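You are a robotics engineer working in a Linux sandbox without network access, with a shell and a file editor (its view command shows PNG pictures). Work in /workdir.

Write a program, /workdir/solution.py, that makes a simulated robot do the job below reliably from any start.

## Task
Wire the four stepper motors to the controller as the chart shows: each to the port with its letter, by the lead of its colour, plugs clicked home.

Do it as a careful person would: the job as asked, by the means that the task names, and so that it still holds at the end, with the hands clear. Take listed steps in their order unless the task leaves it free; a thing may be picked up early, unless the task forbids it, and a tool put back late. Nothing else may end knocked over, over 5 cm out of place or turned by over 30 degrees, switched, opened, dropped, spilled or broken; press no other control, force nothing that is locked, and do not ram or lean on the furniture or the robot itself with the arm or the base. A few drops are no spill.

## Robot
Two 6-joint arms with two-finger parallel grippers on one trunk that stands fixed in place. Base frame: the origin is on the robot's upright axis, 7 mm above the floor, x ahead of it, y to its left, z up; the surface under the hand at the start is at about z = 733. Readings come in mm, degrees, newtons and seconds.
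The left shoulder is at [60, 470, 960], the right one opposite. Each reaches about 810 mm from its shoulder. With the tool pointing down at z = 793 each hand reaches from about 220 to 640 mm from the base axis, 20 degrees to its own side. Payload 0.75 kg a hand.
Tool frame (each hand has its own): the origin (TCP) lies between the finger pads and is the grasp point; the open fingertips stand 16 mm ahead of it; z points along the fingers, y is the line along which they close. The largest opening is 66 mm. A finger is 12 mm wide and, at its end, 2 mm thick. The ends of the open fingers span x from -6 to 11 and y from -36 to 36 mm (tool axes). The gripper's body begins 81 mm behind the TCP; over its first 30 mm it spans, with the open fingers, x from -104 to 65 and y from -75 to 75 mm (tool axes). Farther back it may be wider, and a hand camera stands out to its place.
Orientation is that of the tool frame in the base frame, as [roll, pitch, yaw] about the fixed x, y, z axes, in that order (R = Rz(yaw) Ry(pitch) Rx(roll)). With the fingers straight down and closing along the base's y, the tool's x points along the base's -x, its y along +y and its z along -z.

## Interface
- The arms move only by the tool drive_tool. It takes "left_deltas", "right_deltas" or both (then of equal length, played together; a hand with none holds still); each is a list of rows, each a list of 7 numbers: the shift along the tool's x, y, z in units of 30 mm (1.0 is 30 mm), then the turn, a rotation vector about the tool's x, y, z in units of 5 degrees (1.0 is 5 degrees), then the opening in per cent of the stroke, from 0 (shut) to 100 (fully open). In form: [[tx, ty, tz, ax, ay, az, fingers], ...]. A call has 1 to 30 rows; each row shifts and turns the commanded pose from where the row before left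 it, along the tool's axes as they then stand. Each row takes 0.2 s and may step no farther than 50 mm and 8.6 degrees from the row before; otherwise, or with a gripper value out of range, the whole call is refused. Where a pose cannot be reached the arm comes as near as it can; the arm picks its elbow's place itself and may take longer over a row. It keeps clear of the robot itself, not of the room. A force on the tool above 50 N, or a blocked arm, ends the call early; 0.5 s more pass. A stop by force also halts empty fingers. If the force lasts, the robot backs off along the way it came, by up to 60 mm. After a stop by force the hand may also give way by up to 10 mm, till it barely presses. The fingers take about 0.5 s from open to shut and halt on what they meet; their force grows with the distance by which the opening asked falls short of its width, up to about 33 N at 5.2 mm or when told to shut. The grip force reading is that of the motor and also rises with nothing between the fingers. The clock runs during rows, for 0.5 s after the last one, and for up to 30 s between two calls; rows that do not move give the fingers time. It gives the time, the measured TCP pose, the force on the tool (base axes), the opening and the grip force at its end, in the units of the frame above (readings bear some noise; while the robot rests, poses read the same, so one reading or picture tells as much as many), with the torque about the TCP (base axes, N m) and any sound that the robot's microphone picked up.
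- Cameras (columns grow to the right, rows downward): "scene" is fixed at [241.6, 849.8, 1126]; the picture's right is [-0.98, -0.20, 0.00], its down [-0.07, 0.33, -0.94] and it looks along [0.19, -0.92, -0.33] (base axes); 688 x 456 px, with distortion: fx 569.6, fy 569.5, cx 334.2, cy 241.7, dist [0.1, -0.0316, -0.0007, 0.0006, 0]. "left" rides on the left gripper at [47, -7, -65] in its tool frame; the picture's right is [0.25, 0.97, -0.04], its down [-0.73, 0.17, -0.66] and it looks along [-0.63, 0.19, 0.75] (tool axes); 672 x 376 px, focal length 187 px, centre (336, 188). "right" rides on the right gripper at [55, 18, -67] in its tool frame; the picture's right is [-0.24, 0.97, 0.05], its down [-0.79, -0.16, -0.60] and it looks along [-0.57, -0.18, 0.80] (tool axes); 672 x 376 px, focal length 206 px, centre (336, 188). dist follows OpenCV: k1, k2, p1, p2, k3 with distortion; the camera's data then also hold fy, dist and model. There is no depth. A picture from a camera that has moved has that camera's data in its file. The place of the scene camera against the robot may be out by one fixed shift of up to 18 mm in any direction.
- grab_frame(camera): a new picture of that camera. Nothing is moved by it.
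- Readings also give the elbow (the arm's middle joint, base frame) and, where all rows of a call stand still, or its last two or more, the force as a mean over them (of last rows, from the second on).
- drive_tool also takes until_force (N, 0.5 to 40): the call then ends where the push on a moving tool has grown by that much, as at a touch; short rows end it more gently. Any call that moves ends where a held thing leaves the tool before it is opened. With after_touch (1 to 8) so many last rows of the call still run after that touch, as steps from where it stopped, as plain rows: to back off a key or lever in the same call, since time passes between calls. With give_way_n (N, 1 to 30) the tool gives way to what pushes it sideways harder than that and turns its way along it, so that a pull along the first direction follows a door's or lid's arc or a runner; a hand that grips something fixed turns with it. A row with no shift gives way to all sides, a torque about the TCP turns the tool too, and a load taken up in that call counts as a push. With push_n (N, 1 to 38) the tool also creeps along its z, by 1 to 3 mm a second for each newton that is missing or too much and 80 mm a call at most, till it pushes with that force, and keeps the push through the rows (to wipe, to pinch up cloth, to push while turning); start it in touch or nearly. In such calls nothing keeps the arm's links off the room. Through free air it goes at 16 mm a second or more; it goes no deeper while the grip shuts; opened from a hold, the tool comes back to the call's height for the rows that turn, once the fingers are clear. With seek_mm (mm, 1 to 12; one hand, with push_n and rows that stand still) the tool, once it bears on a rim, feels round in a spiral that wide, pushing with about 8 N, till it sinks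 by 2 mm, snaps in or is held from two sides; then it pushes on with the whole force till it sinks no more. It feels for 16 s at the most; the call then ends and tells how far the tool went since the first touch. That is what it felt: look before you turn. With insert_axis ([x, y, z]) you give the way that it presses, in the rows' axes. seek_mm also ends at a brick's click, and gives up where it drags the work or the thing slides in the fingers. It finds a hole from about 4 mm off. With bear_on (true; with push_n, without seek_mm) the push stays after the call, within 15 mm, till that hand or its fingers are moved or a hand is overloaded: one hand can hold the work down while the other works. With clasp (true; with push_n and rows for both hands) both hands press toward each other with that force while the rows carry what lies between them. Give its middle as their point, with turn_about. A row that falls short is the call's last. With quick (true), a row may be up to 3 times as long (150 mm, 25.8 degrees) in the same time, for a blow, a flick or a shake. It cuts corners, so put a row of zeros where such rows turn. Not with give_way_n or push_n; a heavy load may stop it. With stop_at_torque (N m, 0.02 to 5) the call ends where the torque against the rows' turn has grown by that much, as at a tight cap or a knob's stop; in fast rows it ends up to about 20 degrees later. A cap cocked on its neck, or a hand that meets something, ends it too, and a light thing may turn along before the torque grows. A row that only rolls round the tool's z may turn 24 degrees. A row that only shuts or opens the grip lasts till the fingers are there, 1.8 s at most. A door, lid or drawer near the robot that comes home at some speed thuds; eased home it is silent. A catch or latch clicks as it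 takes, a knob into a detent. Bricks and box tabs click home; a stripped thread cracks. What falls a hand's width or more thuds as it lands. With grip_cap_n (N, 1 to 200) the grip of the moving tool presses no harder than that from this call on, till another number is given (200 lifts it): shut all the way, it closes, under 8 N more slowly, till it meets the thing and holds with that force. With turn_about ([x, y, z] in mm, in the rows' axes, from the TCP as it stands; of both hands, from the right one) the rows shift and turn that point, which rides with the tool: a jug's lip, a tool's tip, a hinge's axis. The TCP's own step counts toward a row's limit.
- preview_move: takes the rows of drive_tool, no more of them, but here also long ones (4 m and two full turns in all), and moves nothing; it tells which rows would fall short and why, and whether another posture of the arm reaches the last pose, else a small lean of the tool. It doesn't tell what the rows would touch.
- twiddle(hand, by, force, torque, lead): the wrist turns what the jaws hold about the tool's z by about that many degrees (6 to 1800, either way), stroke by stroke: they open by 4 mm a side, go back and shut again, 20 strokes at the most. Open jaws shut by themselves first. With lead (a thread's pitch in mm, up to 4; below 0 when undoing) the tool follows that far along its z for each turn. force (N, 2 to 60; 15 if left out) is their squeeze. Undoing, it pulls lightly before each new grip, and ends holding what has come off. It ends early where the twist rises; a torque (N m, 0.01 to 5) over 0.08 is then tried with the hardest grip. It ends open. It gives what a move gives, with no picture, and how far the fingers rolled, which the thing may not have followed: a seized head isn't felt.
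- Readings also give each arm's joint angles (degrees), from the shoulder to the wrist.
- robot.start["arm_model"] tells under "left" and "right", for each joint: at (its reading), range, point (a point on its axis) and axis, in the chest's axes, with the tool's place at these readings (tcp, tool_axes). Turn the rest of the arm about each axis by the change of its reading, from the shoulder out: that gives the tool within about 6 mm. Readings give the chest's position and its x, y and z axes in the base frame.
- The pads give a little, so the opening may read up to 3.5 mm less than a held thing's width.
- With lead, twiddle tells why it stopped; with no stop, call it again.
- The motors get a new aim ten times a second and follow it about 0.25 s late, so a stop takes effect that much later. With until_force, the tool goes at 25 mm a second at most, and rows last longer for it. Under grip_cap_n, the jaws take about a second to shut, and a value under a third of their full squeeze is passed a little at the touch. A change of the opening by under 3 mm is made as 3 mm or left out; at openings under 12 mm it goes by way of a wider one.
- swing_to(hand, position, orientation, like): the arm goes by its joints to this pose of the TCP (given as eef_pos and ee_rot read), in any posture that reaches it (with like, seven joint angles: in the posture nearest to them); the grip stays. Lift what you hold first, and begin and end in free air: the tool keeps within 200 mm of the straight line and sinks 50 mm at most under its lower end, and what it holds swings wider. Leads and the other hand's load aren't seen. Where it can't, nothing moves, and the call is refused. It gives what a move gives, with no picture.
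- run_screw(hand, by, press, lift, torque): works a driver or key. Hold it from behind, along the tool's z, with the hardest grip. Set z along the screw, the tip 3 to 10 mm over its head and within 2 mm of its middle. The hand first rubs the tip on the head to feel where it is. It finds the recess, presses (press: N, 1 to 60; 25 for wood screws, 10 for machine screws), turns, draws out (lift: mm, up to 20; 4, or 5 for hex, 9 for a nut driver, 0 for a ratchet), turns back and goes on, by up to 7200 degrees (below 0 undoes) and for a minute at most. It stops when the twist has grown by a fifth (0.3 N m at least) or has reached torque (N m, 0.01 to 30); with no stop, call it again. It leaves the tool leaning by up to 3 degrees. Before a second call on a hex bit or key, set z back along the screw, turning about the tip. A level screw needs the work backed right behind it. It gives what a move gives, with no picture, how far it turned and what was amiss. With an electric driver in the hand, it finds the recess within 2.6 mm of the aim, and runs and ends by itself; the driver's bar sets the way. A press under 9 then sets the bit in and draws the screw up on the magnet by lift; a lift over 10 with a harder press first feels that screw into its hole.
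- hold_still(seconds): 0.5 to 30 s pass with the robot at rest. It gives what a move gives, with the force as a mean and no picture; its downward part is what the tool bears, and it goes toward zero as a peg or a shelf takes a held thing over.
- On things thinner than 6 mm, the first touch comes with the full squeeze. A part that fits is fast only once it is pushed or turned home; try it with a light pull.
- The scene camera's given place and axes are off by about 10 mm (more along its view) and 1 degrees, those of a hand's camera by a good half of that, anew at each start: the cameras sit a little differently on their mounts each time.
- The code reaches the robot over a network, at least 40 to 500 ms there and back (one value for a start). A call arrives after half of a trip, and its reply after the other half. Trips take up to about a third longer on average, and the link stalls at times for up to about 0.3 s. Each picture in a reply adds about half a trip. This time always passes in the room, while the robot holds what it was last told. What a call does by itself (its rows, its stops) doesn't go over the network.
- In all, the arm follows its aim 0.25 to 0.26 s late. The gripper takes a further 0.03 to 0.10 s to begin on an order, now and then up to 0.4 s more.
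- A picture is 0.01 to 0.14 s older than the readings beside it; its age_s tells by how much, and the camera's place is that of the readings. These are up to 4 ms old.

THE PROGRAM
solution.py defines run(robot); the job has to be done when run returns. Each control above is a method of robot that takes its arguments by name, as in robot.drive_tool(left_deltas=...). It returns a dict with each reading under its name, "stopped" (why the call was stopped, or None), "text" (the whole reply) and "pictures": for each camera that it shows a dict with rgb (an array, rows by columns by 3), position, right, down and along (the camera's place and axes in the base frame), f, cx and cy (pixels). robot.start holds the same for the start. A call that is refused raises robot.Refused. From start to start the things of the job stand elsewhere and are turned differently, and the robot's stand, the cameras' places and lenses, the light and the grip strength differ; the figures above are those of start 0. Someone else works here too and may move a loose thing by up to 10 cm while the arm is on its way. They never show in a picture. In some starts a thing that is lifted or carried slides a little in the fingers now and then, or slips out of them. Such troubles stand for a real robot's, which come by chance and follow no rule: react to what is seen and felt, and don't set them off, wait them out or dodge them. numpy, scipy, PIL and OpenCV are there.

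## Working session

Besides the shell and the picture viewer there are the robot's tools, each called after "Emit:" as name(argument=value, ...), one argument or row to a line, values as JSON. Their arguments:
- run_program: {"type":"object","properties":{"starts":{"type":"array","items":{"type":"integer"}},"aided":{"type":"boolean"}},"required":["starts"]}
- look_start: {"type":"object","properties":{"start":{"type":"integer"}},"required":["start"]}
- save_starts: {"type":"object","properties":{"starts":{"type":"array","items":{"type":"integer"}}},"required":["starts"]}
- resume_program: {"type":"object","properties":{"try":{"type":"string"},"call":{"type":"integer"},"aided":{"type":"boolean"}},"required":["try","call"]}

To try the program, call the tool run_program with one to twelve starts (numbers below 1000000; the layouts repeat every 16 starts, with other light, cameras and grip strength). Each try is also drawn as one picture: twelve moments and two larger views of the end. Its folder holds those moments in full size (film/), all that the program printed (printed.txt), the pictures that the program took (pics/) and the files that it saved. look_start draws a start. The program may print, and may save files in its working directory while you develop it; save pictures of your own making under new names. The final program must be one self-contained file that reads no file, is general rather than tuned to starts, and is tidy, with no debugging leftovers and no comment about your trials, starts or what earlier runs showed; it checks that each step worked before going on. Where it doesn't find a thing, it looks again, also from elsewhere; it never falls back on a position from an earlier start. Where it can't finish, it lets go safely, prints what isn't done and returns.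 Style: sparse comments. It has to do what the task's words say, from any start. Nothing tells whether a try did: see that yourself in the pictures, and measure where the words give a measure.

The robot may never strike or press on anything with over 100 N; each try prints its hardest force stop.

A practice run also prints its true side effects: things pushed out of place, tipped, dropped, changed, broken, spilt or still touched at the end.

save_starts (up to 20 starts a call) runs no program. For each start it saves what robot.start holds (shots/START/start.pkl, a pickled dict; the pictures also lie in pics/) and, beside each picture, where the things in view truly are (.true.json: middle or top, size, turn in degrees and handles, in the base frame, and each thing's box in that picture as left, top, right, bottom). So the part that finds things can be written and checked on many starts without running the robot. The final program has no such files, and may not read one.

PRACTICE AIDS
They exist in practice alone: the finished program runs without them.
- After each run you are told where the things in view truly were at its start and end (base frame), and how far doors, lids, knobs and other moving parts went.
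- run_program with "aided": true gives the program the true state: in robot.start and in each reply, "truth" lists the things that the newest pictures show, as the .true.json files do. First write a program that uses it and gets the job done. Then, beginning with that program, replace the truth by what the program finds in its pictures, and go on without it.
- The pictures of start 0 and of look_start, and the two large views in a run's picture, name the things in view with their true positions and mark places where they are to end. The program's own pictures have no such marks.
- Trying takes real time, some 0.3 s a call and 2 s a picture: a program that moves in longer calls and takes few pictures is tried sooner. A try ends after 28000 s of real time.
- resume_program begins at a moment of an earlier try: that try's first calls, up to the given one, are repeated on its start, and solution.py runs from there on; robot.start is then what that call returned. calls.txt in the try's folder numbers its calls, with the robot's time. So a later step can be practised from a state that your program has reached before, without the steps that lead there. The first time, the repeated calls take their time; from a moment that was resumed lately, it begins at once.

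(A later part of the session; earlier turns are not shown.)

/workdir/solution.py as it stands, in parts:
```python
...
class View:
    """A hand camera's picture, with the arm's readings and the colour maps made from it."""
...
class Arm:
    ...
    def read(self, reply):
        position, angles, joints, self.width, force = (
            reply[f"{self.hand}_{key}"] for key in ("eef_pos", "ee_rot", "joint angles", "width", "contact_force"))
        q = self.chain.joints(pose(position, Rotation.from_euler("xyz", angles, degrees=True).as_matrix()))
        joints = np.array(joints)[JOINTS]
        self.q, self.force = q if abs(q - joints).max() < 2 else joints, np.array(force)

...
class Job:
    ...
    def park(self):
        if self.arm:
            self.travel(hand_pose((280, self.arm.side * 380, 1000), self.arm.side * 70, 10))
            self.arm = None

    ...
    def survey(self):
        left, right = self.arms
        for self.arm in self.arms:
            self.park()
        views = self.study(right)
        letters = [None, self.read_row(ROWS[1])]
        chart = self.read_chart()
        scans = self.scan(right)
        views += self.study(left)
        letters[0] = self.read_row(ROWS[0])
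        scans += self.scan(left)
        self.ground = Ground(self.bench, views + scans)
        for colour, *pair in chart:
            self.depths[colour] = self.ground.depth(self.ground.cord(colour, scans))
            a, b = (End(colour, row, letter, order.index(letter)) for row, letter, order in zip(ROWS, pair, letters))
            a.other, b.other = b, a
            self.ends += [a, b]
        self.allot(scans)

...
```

```bash
cd /workdir && sed -n 1360,1830p solution.py
```

```text
                lift, cross, sink = (map(arm.true_tool, leg) for leg in legs)
                if self.ground.clear([*lift, *sink], self.hand) and self.ground.clear(cross, laden):
                    return stops
        return None

    def plan_plugging(self, end, start):
        """An arm, a hold and a path that take a plug from start into its socket."""
        socket = self.socket(end)
        for margin, arm, H in itertools.product((9, 3), self.nearer_first(start[:3, 3]), PLUGGING_HOLDS):
            mouth = socket @ pose(-EX * NOSE) @ inv(H)
            if arm.reaches(socket @ inv(H), margin) and self.ground.clear([mouth], self.hand):
                stops = self.path(arm, H, start, socket @ pose(-EX * (NOSE + STAND_OFF)))
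                if stops:
                    return arm, H, stops
        return None

    def resting_places(self, end):
        """Free places on the mat from which a plug can be taken to its socket, even if its cord turns it a little."""
        start, far, socket, anchor = end.place, end.other.place, self.socket(end), self.socket(end.other)

        def effort(P):
            shove = self.exposure(end.other) > -BRINK and max(apart(start, far) + 10 - apart(P, far), 0)
            return (apart(P, start) + apart(P, socket) / 2 + abs(wrap(heading(P) - heading(start))) + 4 * shove
                    + 150 * crowded(self.view, end, P) + 80 * sum(apart(P, Q) < 30 for Q in end.rests))

        places = [self.bench.frame @ level((x, y, 7), yaw) for x, y, yaw in
                  itertools.product(range(-225, -80, 35), range(-270, 230, 45), range(-120, 121, 30))]
        places = [P for P in places if apart(P, start) > 25 and apart(P, anchor) < 440
                  and all(apart(P, Q) > 65 for Q in self.ground.plugs)]
        for play in (40, 20, 0) if end.rests else (20, 0):
            sound = (P for P in sorted(places, key=effort)
                     if all(self.plan_plugging(end, P @ level((0, 0, 0), yaw)) for yaw in {play, 0, -play}))
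            yield from itertools.islice(sound, 12)

    def plan_moving(self, end):
        """An arm, a hold and a path that lay a plug down at a better place."""
        holds = [(arm, H) for H in MOVING_HOLDS for arm in self.nearer_first(end.place[:3, 3])
                 if arm.reaches(end.place @ inv(H)) and self.ground.clear([end.place @ inv(H)], self.hand)]
        for goal in self.resting_places(end) if holds else ():
            for arm, H in holds:
                stops = self.path(arm, H, end.place, goal)
                if stops:
                    return arm, H, stops
        return None

    # ---- picking up and laying down

    def lower(self, T, clearance=0):
        """Lowers the open fingers at T till their tips rest lightly on the mat, or just clear it."""
        arm, T = self.arm, standing(T, self.bench.height)
        for up in (19, 17, 16):
            arm.glide(lifted(T, up))
            if norm((arm.tool - lifted(T, up))[:2, 3]) < 1.5:
                break
        for up in (10, clearance or 5):
            arm.glide(lifted(T, up), free=False)
        if arm.tool[2, 3] - T[2, 3] > 11.5:
            raise Trouble("something is in the fingers' way")
        for down in () if clearance else (1, 3, 5):
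            arm.glide(shifted(T, -EZ * down), free=False)
            if arm.tool[2, 3] - T[2, 3] + down > 2:
                break

    def pinch(self, P, T, clearance):
        """Shuts the fingers on a plug that lies at P. Gives its pose in the tool frame."""
        self.lower(T, clearance)
        H = inv(T) @ P
        H = H @ step(unstep(inv(self.arm.tool @ H) @ P) * [1, 0, 1, 0, 1, 0])
        self.arm.grip(0)
        if not (self.grips(13) or self.grips(17)) or clearance and self.arm.width > 17.6 * self.bench.size:
            raise Trouble("the fingers didn't get its plug alone")
        return H

    def handy(self, T):
        """Whether the hand can take up a pose close by without swinging round."""
        return self.arm.reaches(T, 2) and self.arm.spin(self.arm.tool, T) < 120 and self.ground.clear([T], self.hand)

    def roll_with(self, end, H):
        """Rolls the hand after a plug that its cord holds aslant. Gives the pose in which the pinch will leave it."""
        for less in (0, 5, 10, 15) if 12 < abs(end.roll) < 58 else ():
            P = tilted(end.place, end.roll - np.sign(end.roll) * less)
            T = standing(P @ inv(H), self.bench.height)
            if self.handy(T):
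                self.arm.go(lifted(T, 25))
                return P
        return end.place

    def pick(self, end, planned, over, plugging):
        """Pinches an end's plug and lifts it. Gives its pose in the tool frame."""
        arm, expected = self.arm, end.place
        arm.opening = WIDE
        self.travel(over)
        clearance = 0
        for first in (True, False):
            view = arm.look()
            if not (self.spot(view, end) or first):
                raise Trouble("its plug has gone")
            if apart(expected, end.place) > 12 or abs(heading(inv(expected) @ end.place)) > 20:
                raise Trouble("its plug has moved")
            if covered(view, end):
                raise Trouble("its plug lies under another lead")
            flanks = apply(end.place, level_grid(np.arange(-25.0, -5), np.arange(-15.0, 16), -5))
            clearance = 5.5 if littered(view, end, flanks) else clearance
            if first:
                arm.opening = OPEN
                arm.glide(shifted(end.place @ inv(planned), EZ * 25), pace=8)
        P = self.roll_with(end, planned)
        H = self.pinch(P, P @ inv(planned), clearance * (P is end.place))
        if plugging and self.grips(17):
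            H = self.see_held(arm.look(), end, H)
            P = arm.tool @ H
            T = standing(P @ inv(planned), self.bench.height)
            if abs(unstep(inv(planned) @ H)[4]) > 8 and self.handy(T):
                arm.grip(OPEN)
                H = self.pinch(P, T, clearance)
                H = self.see_held(arm.look(), end, H)
        arm.go(over @ planned @ inv(H) if arm.reaches(over @ planned @ inv(H)) else over)
        return H

    def grips(self, width):
        return abs(self.arm.width - width * self.bench.size) < 1.6

    def see_held(self, view, end, H):
        """The held plug's pose in the tool frame; small changes in height and pitch are hard to see and count less."""
        if not self.grips(17):
            raise Trouble("its plug isn't between the fingers")
        P, nose = self.arm.tool @ H, pose(EX * NOSE)
        guesses = [P @ step([x - 15, 0, 0, 0, pitch, 0]) @ pose(EX * 15)
                   for x, pitch in ((0, 0), (0, 14), (0, -14), (0, 28), (0, -28), (-6, 0), (6, 0))]
        seen = fit_plug(view, end.colour, guesses, HELD)
        if seen is None:
            raise Trouble("its plug has slipped in the fingers")
        change = unstep(inv(P @ nose) @ seen @ nose)
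        if abs(change[4]) < 5:
            change[[0, 2, 4]] *= (0.5, 0.5, 0.2) if abs(change[2]) < 2.5 else (1, 1, 0.2)
        return H @ nose @ step(change) @ inv(nose)

    def let_go(self):
        arm = self.arm
        arm.grip(max(OPEN, min(arm.width + 8, WIDE)))
        arm.glide(shifted(arm.tool, EZ * 25 - arm.tool[:3, 2] * 20), pace=10)

    def set_down(self, end, H, T):
        """Lays the held plug on the mat; one that is held edgewise is rolled so that it tips flat."""
        arm, end.place, hand = self.arm, T @ H, hand_points(WIDE)
        end.rests.append(end.place)
        arm.go(shifted(T, EZ * 45))
        way = (-1) ** len(end.rests)
        for way in (way, -way) if self.grips(13) else ():
            rolled, aside = tilted(end.place, 55 * way) @ inv(H), -30 * way * end.place[:3, 1]
            rolled = shifted(rolled, EZ * (self.bench.height + 4 - apply(rolled, hand)[:, 2].min()))
            near = arm.spin(arm.tool, rolled) < 120 and arm.route(arm.tool, rolled)
            if near and self.ground.clear([rolled, shifted(rolled, aside)], hand):
                arm.go(rolled)
                arm.grip(WIDE)
                arm.glide(shifted(rolled, aside))
                return arm.go(shifted(T, aside + EZ * 25))
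        arm.glide(shifted(T, EZ * 12), pace=10)
        arm.glide(shifted(T, EZ * 2), free=False)
        self.let_go()

    def free_hand(self, end):
        """Gently gets rid of whatever the hand holds."""
        arm, frame = self.arm, self.bench.frame
        if arm is None or arm.tool[2, 3] > self.bench.height + 60 and arm.opening:
            return
        x, _, z = apply(inv(frame) @ arm.tool, PINCH)
        if arm.opening == 0 and arm.width > 1.5 and z > 16 and not end.plugged:
            arm.go(shifted(arm.tool, frame[:3, 0] * min(-110 - x, 0)))
            arm.glide(shifted(arm.tool, EZ * (11 - z)), free=False)
            end.place = level(apply(arm.tool, PINCH), heading(arm.tool))
        self.let_go()

    def cord_holds(self, end):
        """Middles and headings of straight bits of an end's cord, those near the plug and lying alone first."""
        plug, holds = apply(end.place, -13 * EX), []
        grid = level_grid(*(np.arange(c - 300, c + 300, 1.5) for c in plug[:2]), self.bench.height + 2)
        cord, span = grid[self.view.at(end.colour, grid) > 0.3], np.arange(-12.0, 13)
        for distance in range(36, 290, 9):
            piece = cord[abs(norm(cord - plug) - distance) < 9]
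            if len(piece) > 12:
                centre = piece.mean(0)
                _, spread, axes = np.linalg.svd((piece - centre) / np.sqrt(len(piece)), full_matrices=False)
                if spread[1] < 2.2 and spread[0] < 9:
                    near = sum(littered(self.view, end, centre + level_grid(span, span, z)) for z in (0, 15))
                    risk = distance + 90 * near + 200 * end.failed_at(centre, 15)
                    holds.append((risk, centre, np.degrees(np.arctan2(axes[0, 1], axes[0, 0]))))
        return [hold[1:] for hold in sorted(holds, key=lambda hold: hold[0])]

    def pulls(self, end, centre):
        """Straight pulls at a point of a cord that would draw its plug on to the open mat, the best first."""
        anchor, ahead = self.socket(end.other)[:3, 3], end.place[:3, 3] - centre

        def drawback(pull):
            P = shifted(end.place, 0.85 * pull)
            p = apply(inv(self.bench.frame), P[:3, 3])[:2]
            taut = end.other.plugged * max(norm(centre + pull - anchor) + norm(ahead) + 60 - LEAD_LENGTH, 0)
            return (norm(pull) + 70 * pull @ ahead / norm(pull) / norm(ahead) + 10 * taut
                    + 3 * norm(p - np.clip(p, (-190, -230), (-100, 230))) + 100 * crowded(self.view, end, P)
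                    + 3 * sum(max(70 - apart(P, Q), 0) for Q in self.ground.plugs)
                    + 150 * (not self.ground.clear([P @ inv(hold(30))], self.hand)))

        pulls = [turn(EZ * yaw)[:, 0] * length for length in (60, 90, 120) for yaw in range(0, 360, 30)]
        return [[pose(pull)] for pull in sorted(pulls, key=drawback)[:4]]

    def hauls(self, end, centre, yaw):
        """Moves of a point of a cord that lift its hanging plug over the edge and lay it out along the rows."""
        anchor, start = self.socket(end.other) @ pose(-EZ * SOCKET_HEIGHT), level(centre, wrap(2 * yaw) / 2)
        p, side = apply(inv(anchor), centre), np.sign(self.socket(end)[1, 3] - anchor[1, 3])
        laying = [level((x, side * (norm(p) + y), z), -side * 90) for x, y, z in ((-130, -150, 175), (-165, -300, 2))]
        return [[anchor @ stop @ inv(start) for stop in (pose((-95, part * p[1], 190)), *laying)]
                for part in (0.5, 1, 0)]

    def plan_dragging(self, end, hanging):
        """An arm, a tool pose at an end's cord, and the poses to take the cord through."""
        hand = hand_points(NARROW)
        for centre, yaw in self.cord_holds(end):
            arms = self.nearer_first(centre)
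            courses = self.hauls(end, centre, yaw) if hanging else self.pulls(end, centre)
            for skew, arm, flip, lean in itertools.product((0, 30, -30), arms, (0, 180), (0, 20, 35)):
                A = standing(hand_pose(centre, yaw + flip + skew, lean) @ pose(-PINCH), self.bench.height)
                low = shifted(A, EZ * 18)
                if self.ground.clear([A], hand) and arm.reaches(A) and arm.route(shifted(A, EZ * TRAVEL), low):
                    for stops in ([move @ low for move in course] for course in courses):
                        legs = [arm.route(a, b) for a, b in zip([low, *stops], stops)]
                        if all(legs) and self.ground.clear(map(arm.true_tool, sum(legs, [])), hand):
                            return arm, A, stops
        raise Trouble("its plug is out of the hand's reach")

    def aim_at_cord(self, end, T):
        """Shifts a tool pose on to the cord as seen from right above, where an arch in it doesn't mislead."""
        view, across = self.view_from(shifted(T, EZ * 45)), np.arange(-22.0, 23)
        strip = apply(level(apply(T, PINCH), heading(T)), level_grid(np.arange(-4.0, 5), across, 0))
        hits = across[view.at(end.colour, strip).mean(1) > 0.3]
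        return T @ pose(EY * -hits[abs(hits - hits[abs(hits).argmin()]) < 6].mean()) if len(hits) else T

    def drag(self, end, hanging):
        """Draws a plug out of a tight spot, or back on to the bench, by its cord."""
        arm, T, stops = self.plan_dragging(end, hanging)
        end.failures.append(apply(T, PINCH))
        self.use(arm)
        T = self.aim_at_cord(end, T)
        arm.opening = NARROW
        self.lower(T)
        arm.grip(0)
        if not 0.4 < arm.width < 4.5:
            raise Trouble("the fingers didn't get its cord alone")
        arm.go(shifted(T, EZ * 18))
        for stop in (*stops, shifted(stops[-1], -EZ * 12)):
            arm.glide(stop, pace=10)
        end.place = None if hanging else shifted(end.place, 0.85 * (stop - T)[:3, 3] * (1, 1, 0))
        end.failures.pop()
        self.let_go()

    # ---- plugging in

    def see_socket(self, view, end):
        fit, socket = self.bench.find(view, end.row), self.socket(end)
        return pose(apply(view.cam @ fit.T, end.row.port(end.k, fit.size)), socket[:3, :3]) if fit else socket

    def push(self, socket, tip, force, rock=0.0):
        """Pushes the held plug at a socket, rocking it by some degrees. Gives the tip's place in the socket."""
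        arm, pivot = self.arm, pose(apply(self.arm.tool, tip), socket[:3, :3])
        moves = [(0.7, 0, 0, 0, *tilt) for tilt in ((rock, 0), (0, rock), (-rock, 0), (0, -rock), (0, 0)) if rock]
        poses = [pivot @ step(move) @ inv(pivot) @ arm.tool for move in (*moves, (1.7, 0, 0, 0, 0, 0))]
        arm.press(tip, socket[:3, 0] * force, poses)
        return apply(inv(socket) @ arm.tool, tip)

    def push_home(self, socket, tip):
        """Pushes a plug whose nose is in the socket harder and harder, till it clicks or slides in the fingers."""
        arm, force = self.arm, 14
        start = now = apply(inv(socket) @ arm.tool, tip)
        with contextlib.suppress(Trouble):
            for n in range(11):
                if arm.clicked or now[0] > NOSE + 4 or norm((now - start)[1:]) > 4:
                    break
                now = self.push(socket, tip, force, 1.5 + n / 8)
                force += np.clip((44 - norm(arm.force)) / 2, -2, 3) * (force < 32)
            arm.relax()

    def feel_for_mouth(self, socket, nose):
        """Brings the plug's tip up to the socket, each time where the mouth is likeliest, till it sinks in."""
        arm, tip, aim = self.arm, nose[:3, 3], (0, 0.4)
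        face = level_grid(*[np.arange(-6, 6.1, 0.25)] * 2, 0)[..., :2]
        untried = np.ones(face.shape[:2])
        for _ in range(5):
            track = []
            for x in (-7, -5, -3, -1.4, 0, 1.3):
                arm.glide(socket @ pose((x, *aim)) @ inv(nose), free=x < -2)
                track.append(apply(inv(socket) @ arm.tool, tip))
            light, _, firm = (self.push(socket, tip, force, rock) for force, rock in ((4, 0), (8, 1), (12, 0)))
            yielded = firm[0] > min(max(light[0] + 1.2, 1.8), 4.5)
            if arm.clicked or yielded and norm(firm[1:] - aim) < 4:
                return True
            for p in (*track, light, firm):
                untried[(norm(face - p[1:]) < 1.2) & (p[0] > light[0] - 0.7)] = 0.1
            # A tip that is lower than it looked is also farther ahead, and meets the face early.
            likely = np.exp(-0.5 * norm((face - (0, 1.6 * (0.4 - light[0]))) / (1.0, 1.6)) ** 2)
            aim = face.reshape(-1, 2)[cv2.blur(untried * likely, (9, 9)).argmax()]
            arm.relax()
            arm.press(tip, -socket[:3, 0], [shifted(arm.tool, -socket[:3, 0] * x) for x in (2, 5)])
            arm.glide(socket @ pose((-11, *aim)) @ inv(nose), free=False)
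            if yielded:
                break
        return False

    def insert(self, end, H):
        """Lines the held plug up with its socket and pushes it in. Gives False if it stays out."""
        arm, nose, socket = self.arm, pose(EX * NOSE * self.bench.size), self.socket(end)

        def at(x):
            return socket @ pose(EX * x) @ inv(H @ nose)

        for _ in range(3):
            if not self.ground.clear([at(-5)], self.hand) or not arm.reaches(at(NOSE), 1):
                break
            arm.clicked = False
            arm.go(at(-STAND_OFF))
            arm.glide(at(-11), pace=3)
            view = arm.look()
            socket, before, H = self.see_socket(view, end), H, self.see_held(view, end, H)
            if norm(unstep(inv(before) @ H)) < 5 and self.feel_for_mouth(socket, H @ nose):
                self.push_home(socket, (H @ nose)[:3, 3])
                tip = (inv(socket) @ arm.tool @ H @ nose)[:3, 3]
                if tip[0] > NOSE - 3.5 and (arm.clicked or norm(tip[1:]) < 4.2):
                    return True
                arm.press(PINCH, -socket[:3, 0] * 3, [at(0), at(-5)])
                arm.glide(at(-STAND_OFF), free=False)
        return False

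    def leave_in_socket(self, end):
        end.row.taken.add(end.k)
        end.place = self.socket(end)
        try:
            self.let_go()
        finally:
            end.clicked |= self.arm.clicked

    def inspect(self, end):
        """Checks a plug in its socket, and presses it again if it hasn't clicked or stands out."""
        socket, arms = self.socket(end), sorted(self.arms, key=lambda arm: arm is not self.arm)
        arm, H = next((arm, H) for margin, arm, H in itertools.product((9, 3, -np.inf), arms, PLUGGING_HOLDS)
                      if arm.reaches(socket @ inv(H), margin))
        self.use(arm)
        for last in (False, False, True):
            arm.opening = WIDE
            self.travel(raised(socket @ inv(H), socket, 30, 15))
            view = arm.look()
            socket = self.see_socket(view, end)
            P = fit_plug(view, end.colour, [socket, socket @ pose(-EX * 5)], SEATED, seated=True)
            if P is None:
                end.row.taken.discard(end.k)
                end.place, end.clicked = None, False
                raise Trouble("its plug isn't in the socket")
            gap = -(inv(socket) @ P)[0, 3]
            if gap < 1.8 and end.clicked or last:
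                end.clicked &= gap < 1.8
                return
            arm.opening, arm.clicked, T = OPEN, False, socket @ pose(-EX * gap) @ inv(H)
            for up in (20, 10, 2):
                arm.glide(shifted(T, EZ * up))
            arm.grip(0)
            if self.grips(17):
                self.push_home(socket, apply(inv(arm.tool) @ socket, EX * (NOSE - gap)))
            self.leave_in_socket(end)

    # ---- the whole

    def work_on(self, end):
        """Takes the next step with an end: plugs it in, or brings its plug to where that can be done."""
        if end.plugged:
            return self.inspect(end)
        if end.place is not None and end.misses % 5 == 4:
            end.failures.append(end.place[:3, 3])
            end.place = None
        seen = end.place is not None and self.peek(end)
        if not seen:
            arms = sorted(self.arms, key=lambda arm: arm is not self.arm)
            self.allot([view for arm in arms for view in self.scan(arm, (-40, 0, 50)[end.tries % 3])])
            if end.place is None:
                raise Trouble("its plug wasn't found")
            seen = self.peek(end)
        self.ground.plugs = [e.place for e in self.ends if e is not end and e.place is not None]
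        unseen_cord = not seen and end.other.plugged and LEAD_LENGTH - apart(end.place, end.other.place)
        seen = seen and end.misses % 5 < 2 and not covered(self.view, end)
        # Plugging one end in shoves the other along. If that lies at an edge as well, this one only makes way.
        plan = seen and not end.rests and self.exposure(end.other) > -BRINK and self.plan_moving(end)
        plugging = seen and not plan and self.plan_plugging(end, end.place)
        plan = plan or plugging or seen and self.plan_moving(end)
        if not plan:
            return self.drag(end, hanging=unseen_cord > 100 and self.exposure(end) > -12)
        arm, planned, stops = plan
        self.use(arm)
        H = self.pick(end, planned, stops[1], plugging)
        arm.go(stops[2])
        if not plugging:
            return self.set_down(end, planned, stops[3])
        if not self.grips(13) and self.insert(end, H):
            self.leave_in_socket(end)
            return self.inspect(end)
        end.place = self.socket(end)
        for P in self.resting_places(end):
            if arm.route(arm.tool, P @ inv(planned)) and self.ground.clear([P @ inv(planned)], self.hand):
                arm.go(stops[2])
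                return self.set_down(end, planned, P @ inv(planned))
        raise Trouble("its plug wouldn't go in")

    def attempt(self, action, end):
        try:
            action(end)
            end.misses = 0
        except Trouble as trouble:
            print(f"{end}: {trouble}")
            end.misses += 1
            for _ in range(3):
                with contextlib.suppress(Trouble):
                    return self.free_hand(end)

    def urgency(self, end):
        """Lead by lead from the back of the bench, the more exposed plug first; crowded and awkward ones wait."""
        if end.place is None:
            return -(end.tries // 4), -1
        others = [e.place for e in self.ends if e is not end and e.place is not None]
        free = not touches(apply(end.place @ inv(hold(10)), self.hand), others)
        begun, exposure = any(e.tries % 4 or e.plugged for e in (end, end.other)), self.exposure(end)
        return -(end.tries // 4), free, begun, self.depths[end.colour], max(exposure, -BRINK), end.tries % 4, exposure

    @property
    def popped(self):
        """Whether a plug has been heard to come out."""
        return any(arm.popped for arm in self.arms)

    def inspect_all(self):
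        """Gives True if all the plugs that were put in are still home."""
        for arm in self.arms:
            arm.popped = False
        plugged = sorted((end for end in self.ends if end.plugged), key=lambda end: self.socket(end)[1, 3])
        for end in plugged:
            self.attempt(self.inspect, end)
        return all(end.done for end in plugged) and not self.popped

    def wire(self):
        for _ in range(4):
            while open_ends := [end for end in self.ends if not end.done and end.tries < 24]:
                end = max(open_ends, key=self.urgency)
                end.tries += 1 + 3 * end.plugged
                self.attempt(self.work_on, end)
                if self.popped:
                    self.inspect_all()
            if self.inspect_all():
                return


def run(robot):
    job = Job(robot)
    try:
        with contextlib.suppress(Trouble):
            job.survey()
        if not job.ends:
            job.survey()
        job.wire()
    except Trouble as trouble:
        print("Giving up:", trouble)
    with contextlib.suppress(Trouble):
        job.park()
    missing = [str(end) for end in job.ends if not end.done] if job.ends else ["all leads"]
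    print("Not done: " + ", ".join(missing) if missing else "All eight plugs are home.")
```

```bash
cd /workdir && ls runs/031_start112 && head -5 runs/031_start112/calls.txt && grep -il "thud" runs/031_*/calls.txt; grep -n "def look" -A10 src/e_arm.py; cat build.py; tail -c 200 src/c_vision.py | cat -A | tail -4; tail -c 100 src/d_bench.py | cat -A | tail -5; head -4 src/d_bench.py | cat -A; head -4 src/e_arm.py | cat -A
```

```text
calls.txt
film
film.png
pics
printed.txt
solution.py
1 3.9 s drive_tool
2 7.7 s drive_tool
3 11.2 s drive_tool
4 11.7 s grab_frame
5 15.8 s drive_tool
180:    def look(self):
181-        """A picture, taken late enough not to date from the last move."""
182-        time.sleep(0.3)
183-        reply = self.robot.grab_frame(camera=self.hand)
184-        view = View(reply["pictures"][self.hand], self)
185-        keep(view, reply)  #dbg
186-        return view
import glob,sys,re
final='final' in sys.argv
files=sorted(glob.glob('/workdir/src/[a-y]_*.py'))+[a for a in sys.argv[1:] if a.endswith('.py')]
src=''.join(open(f).read() for f in files)
if final: src=''.join(l for l in src.splitlines(True) if not l.rstrip().endswith('#dbg'))
else: src+=open('/workdir/src/z_dev.py').read()
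compile(src,'solution.py','exec'); open('/workdir/solution.py','w').write(src); print(len(src.splitlines()),'lines')
s[0]), default=None)$
    LOG["views"][-1].setdefault("plugs", []).append((colour, guesses[0], spread, view.cam @ (best or fit).T, view.arm.bench.x.copy()))  #dbg$
    return best and view.cam @ best.T$
  self.x = self.x - change$
            if n and np.abs(change).max() < 0.05:$
                break$
$
$
# ---------------------------------------------------------------- the bench, and the arms' errors against it$
$
ROWS = (Controller(), Motors())$
$
$
# ---------------------------------------------------------------- moving an arm$
$
```

View /workdir/runs/031_start112/film.png

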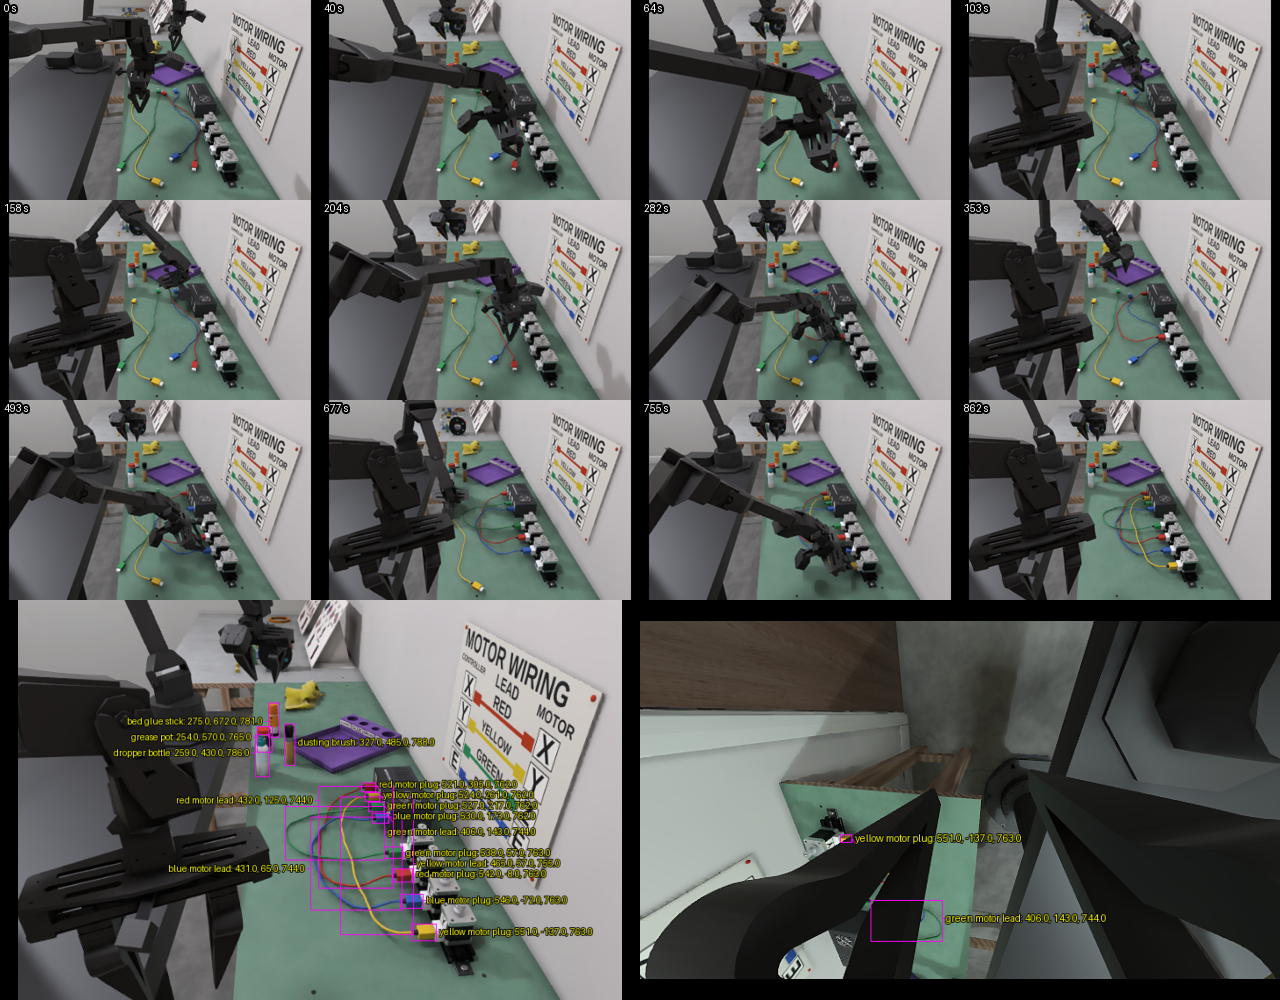

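```bash
cd /workdir && python3 - <<'E'
import re
s=open('solution.py').read()
def sub(a,b):
    global s
    assert s.count(a)==1,a
    s=s.replace(a,b)
sub('''        view = View(reply["pictures"][self.hand], self)
        return view
''','''        return View(reply["pictures"][self.hand], self)
''')
sub('''        for self.arm in self.arms:
            self.park()
''','''        for arm in self.arms:
            self.arm = arm
            self.park()
''')
s=re.sub(r'\n+(# -{20,} )',r'\n\n\n\1',s)
open('solution.py','w').write(s)
E
diff solution_031.py solution.py; python3 -c "import solution"; python3 - <<'E'
import ast,re
s=open('/workdir/solution.py').read()
t=ast.parse(s)
names=set()
for n in ast.walk(t):
    if isinstance(n,(ast.FunctionDef,ast.ClassDef)): names.add(n.name)
for n in t.body:
    if isinstance(n,ast.Assign):
        for x in ast.walk(n.targets[0]):
            if isinstance(x,ast.Name): names.add(x.id)
print("unused:",[n for n in names if len(re.findall(r'\b'+n+r'\b',s))<2])
E
```

```text
657a658
> 
766d766
< 
947,948c947
<         view = View(reply["pictures"][self.hand], self)
<         return view
---
>         return View(reply["pictures"][self.hand], self)
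1257c1256,1257
<         for self.arm in self.arms:
---
>         for arm in self.arms:
>             self.arm = arm
unused: ['__str__']
```

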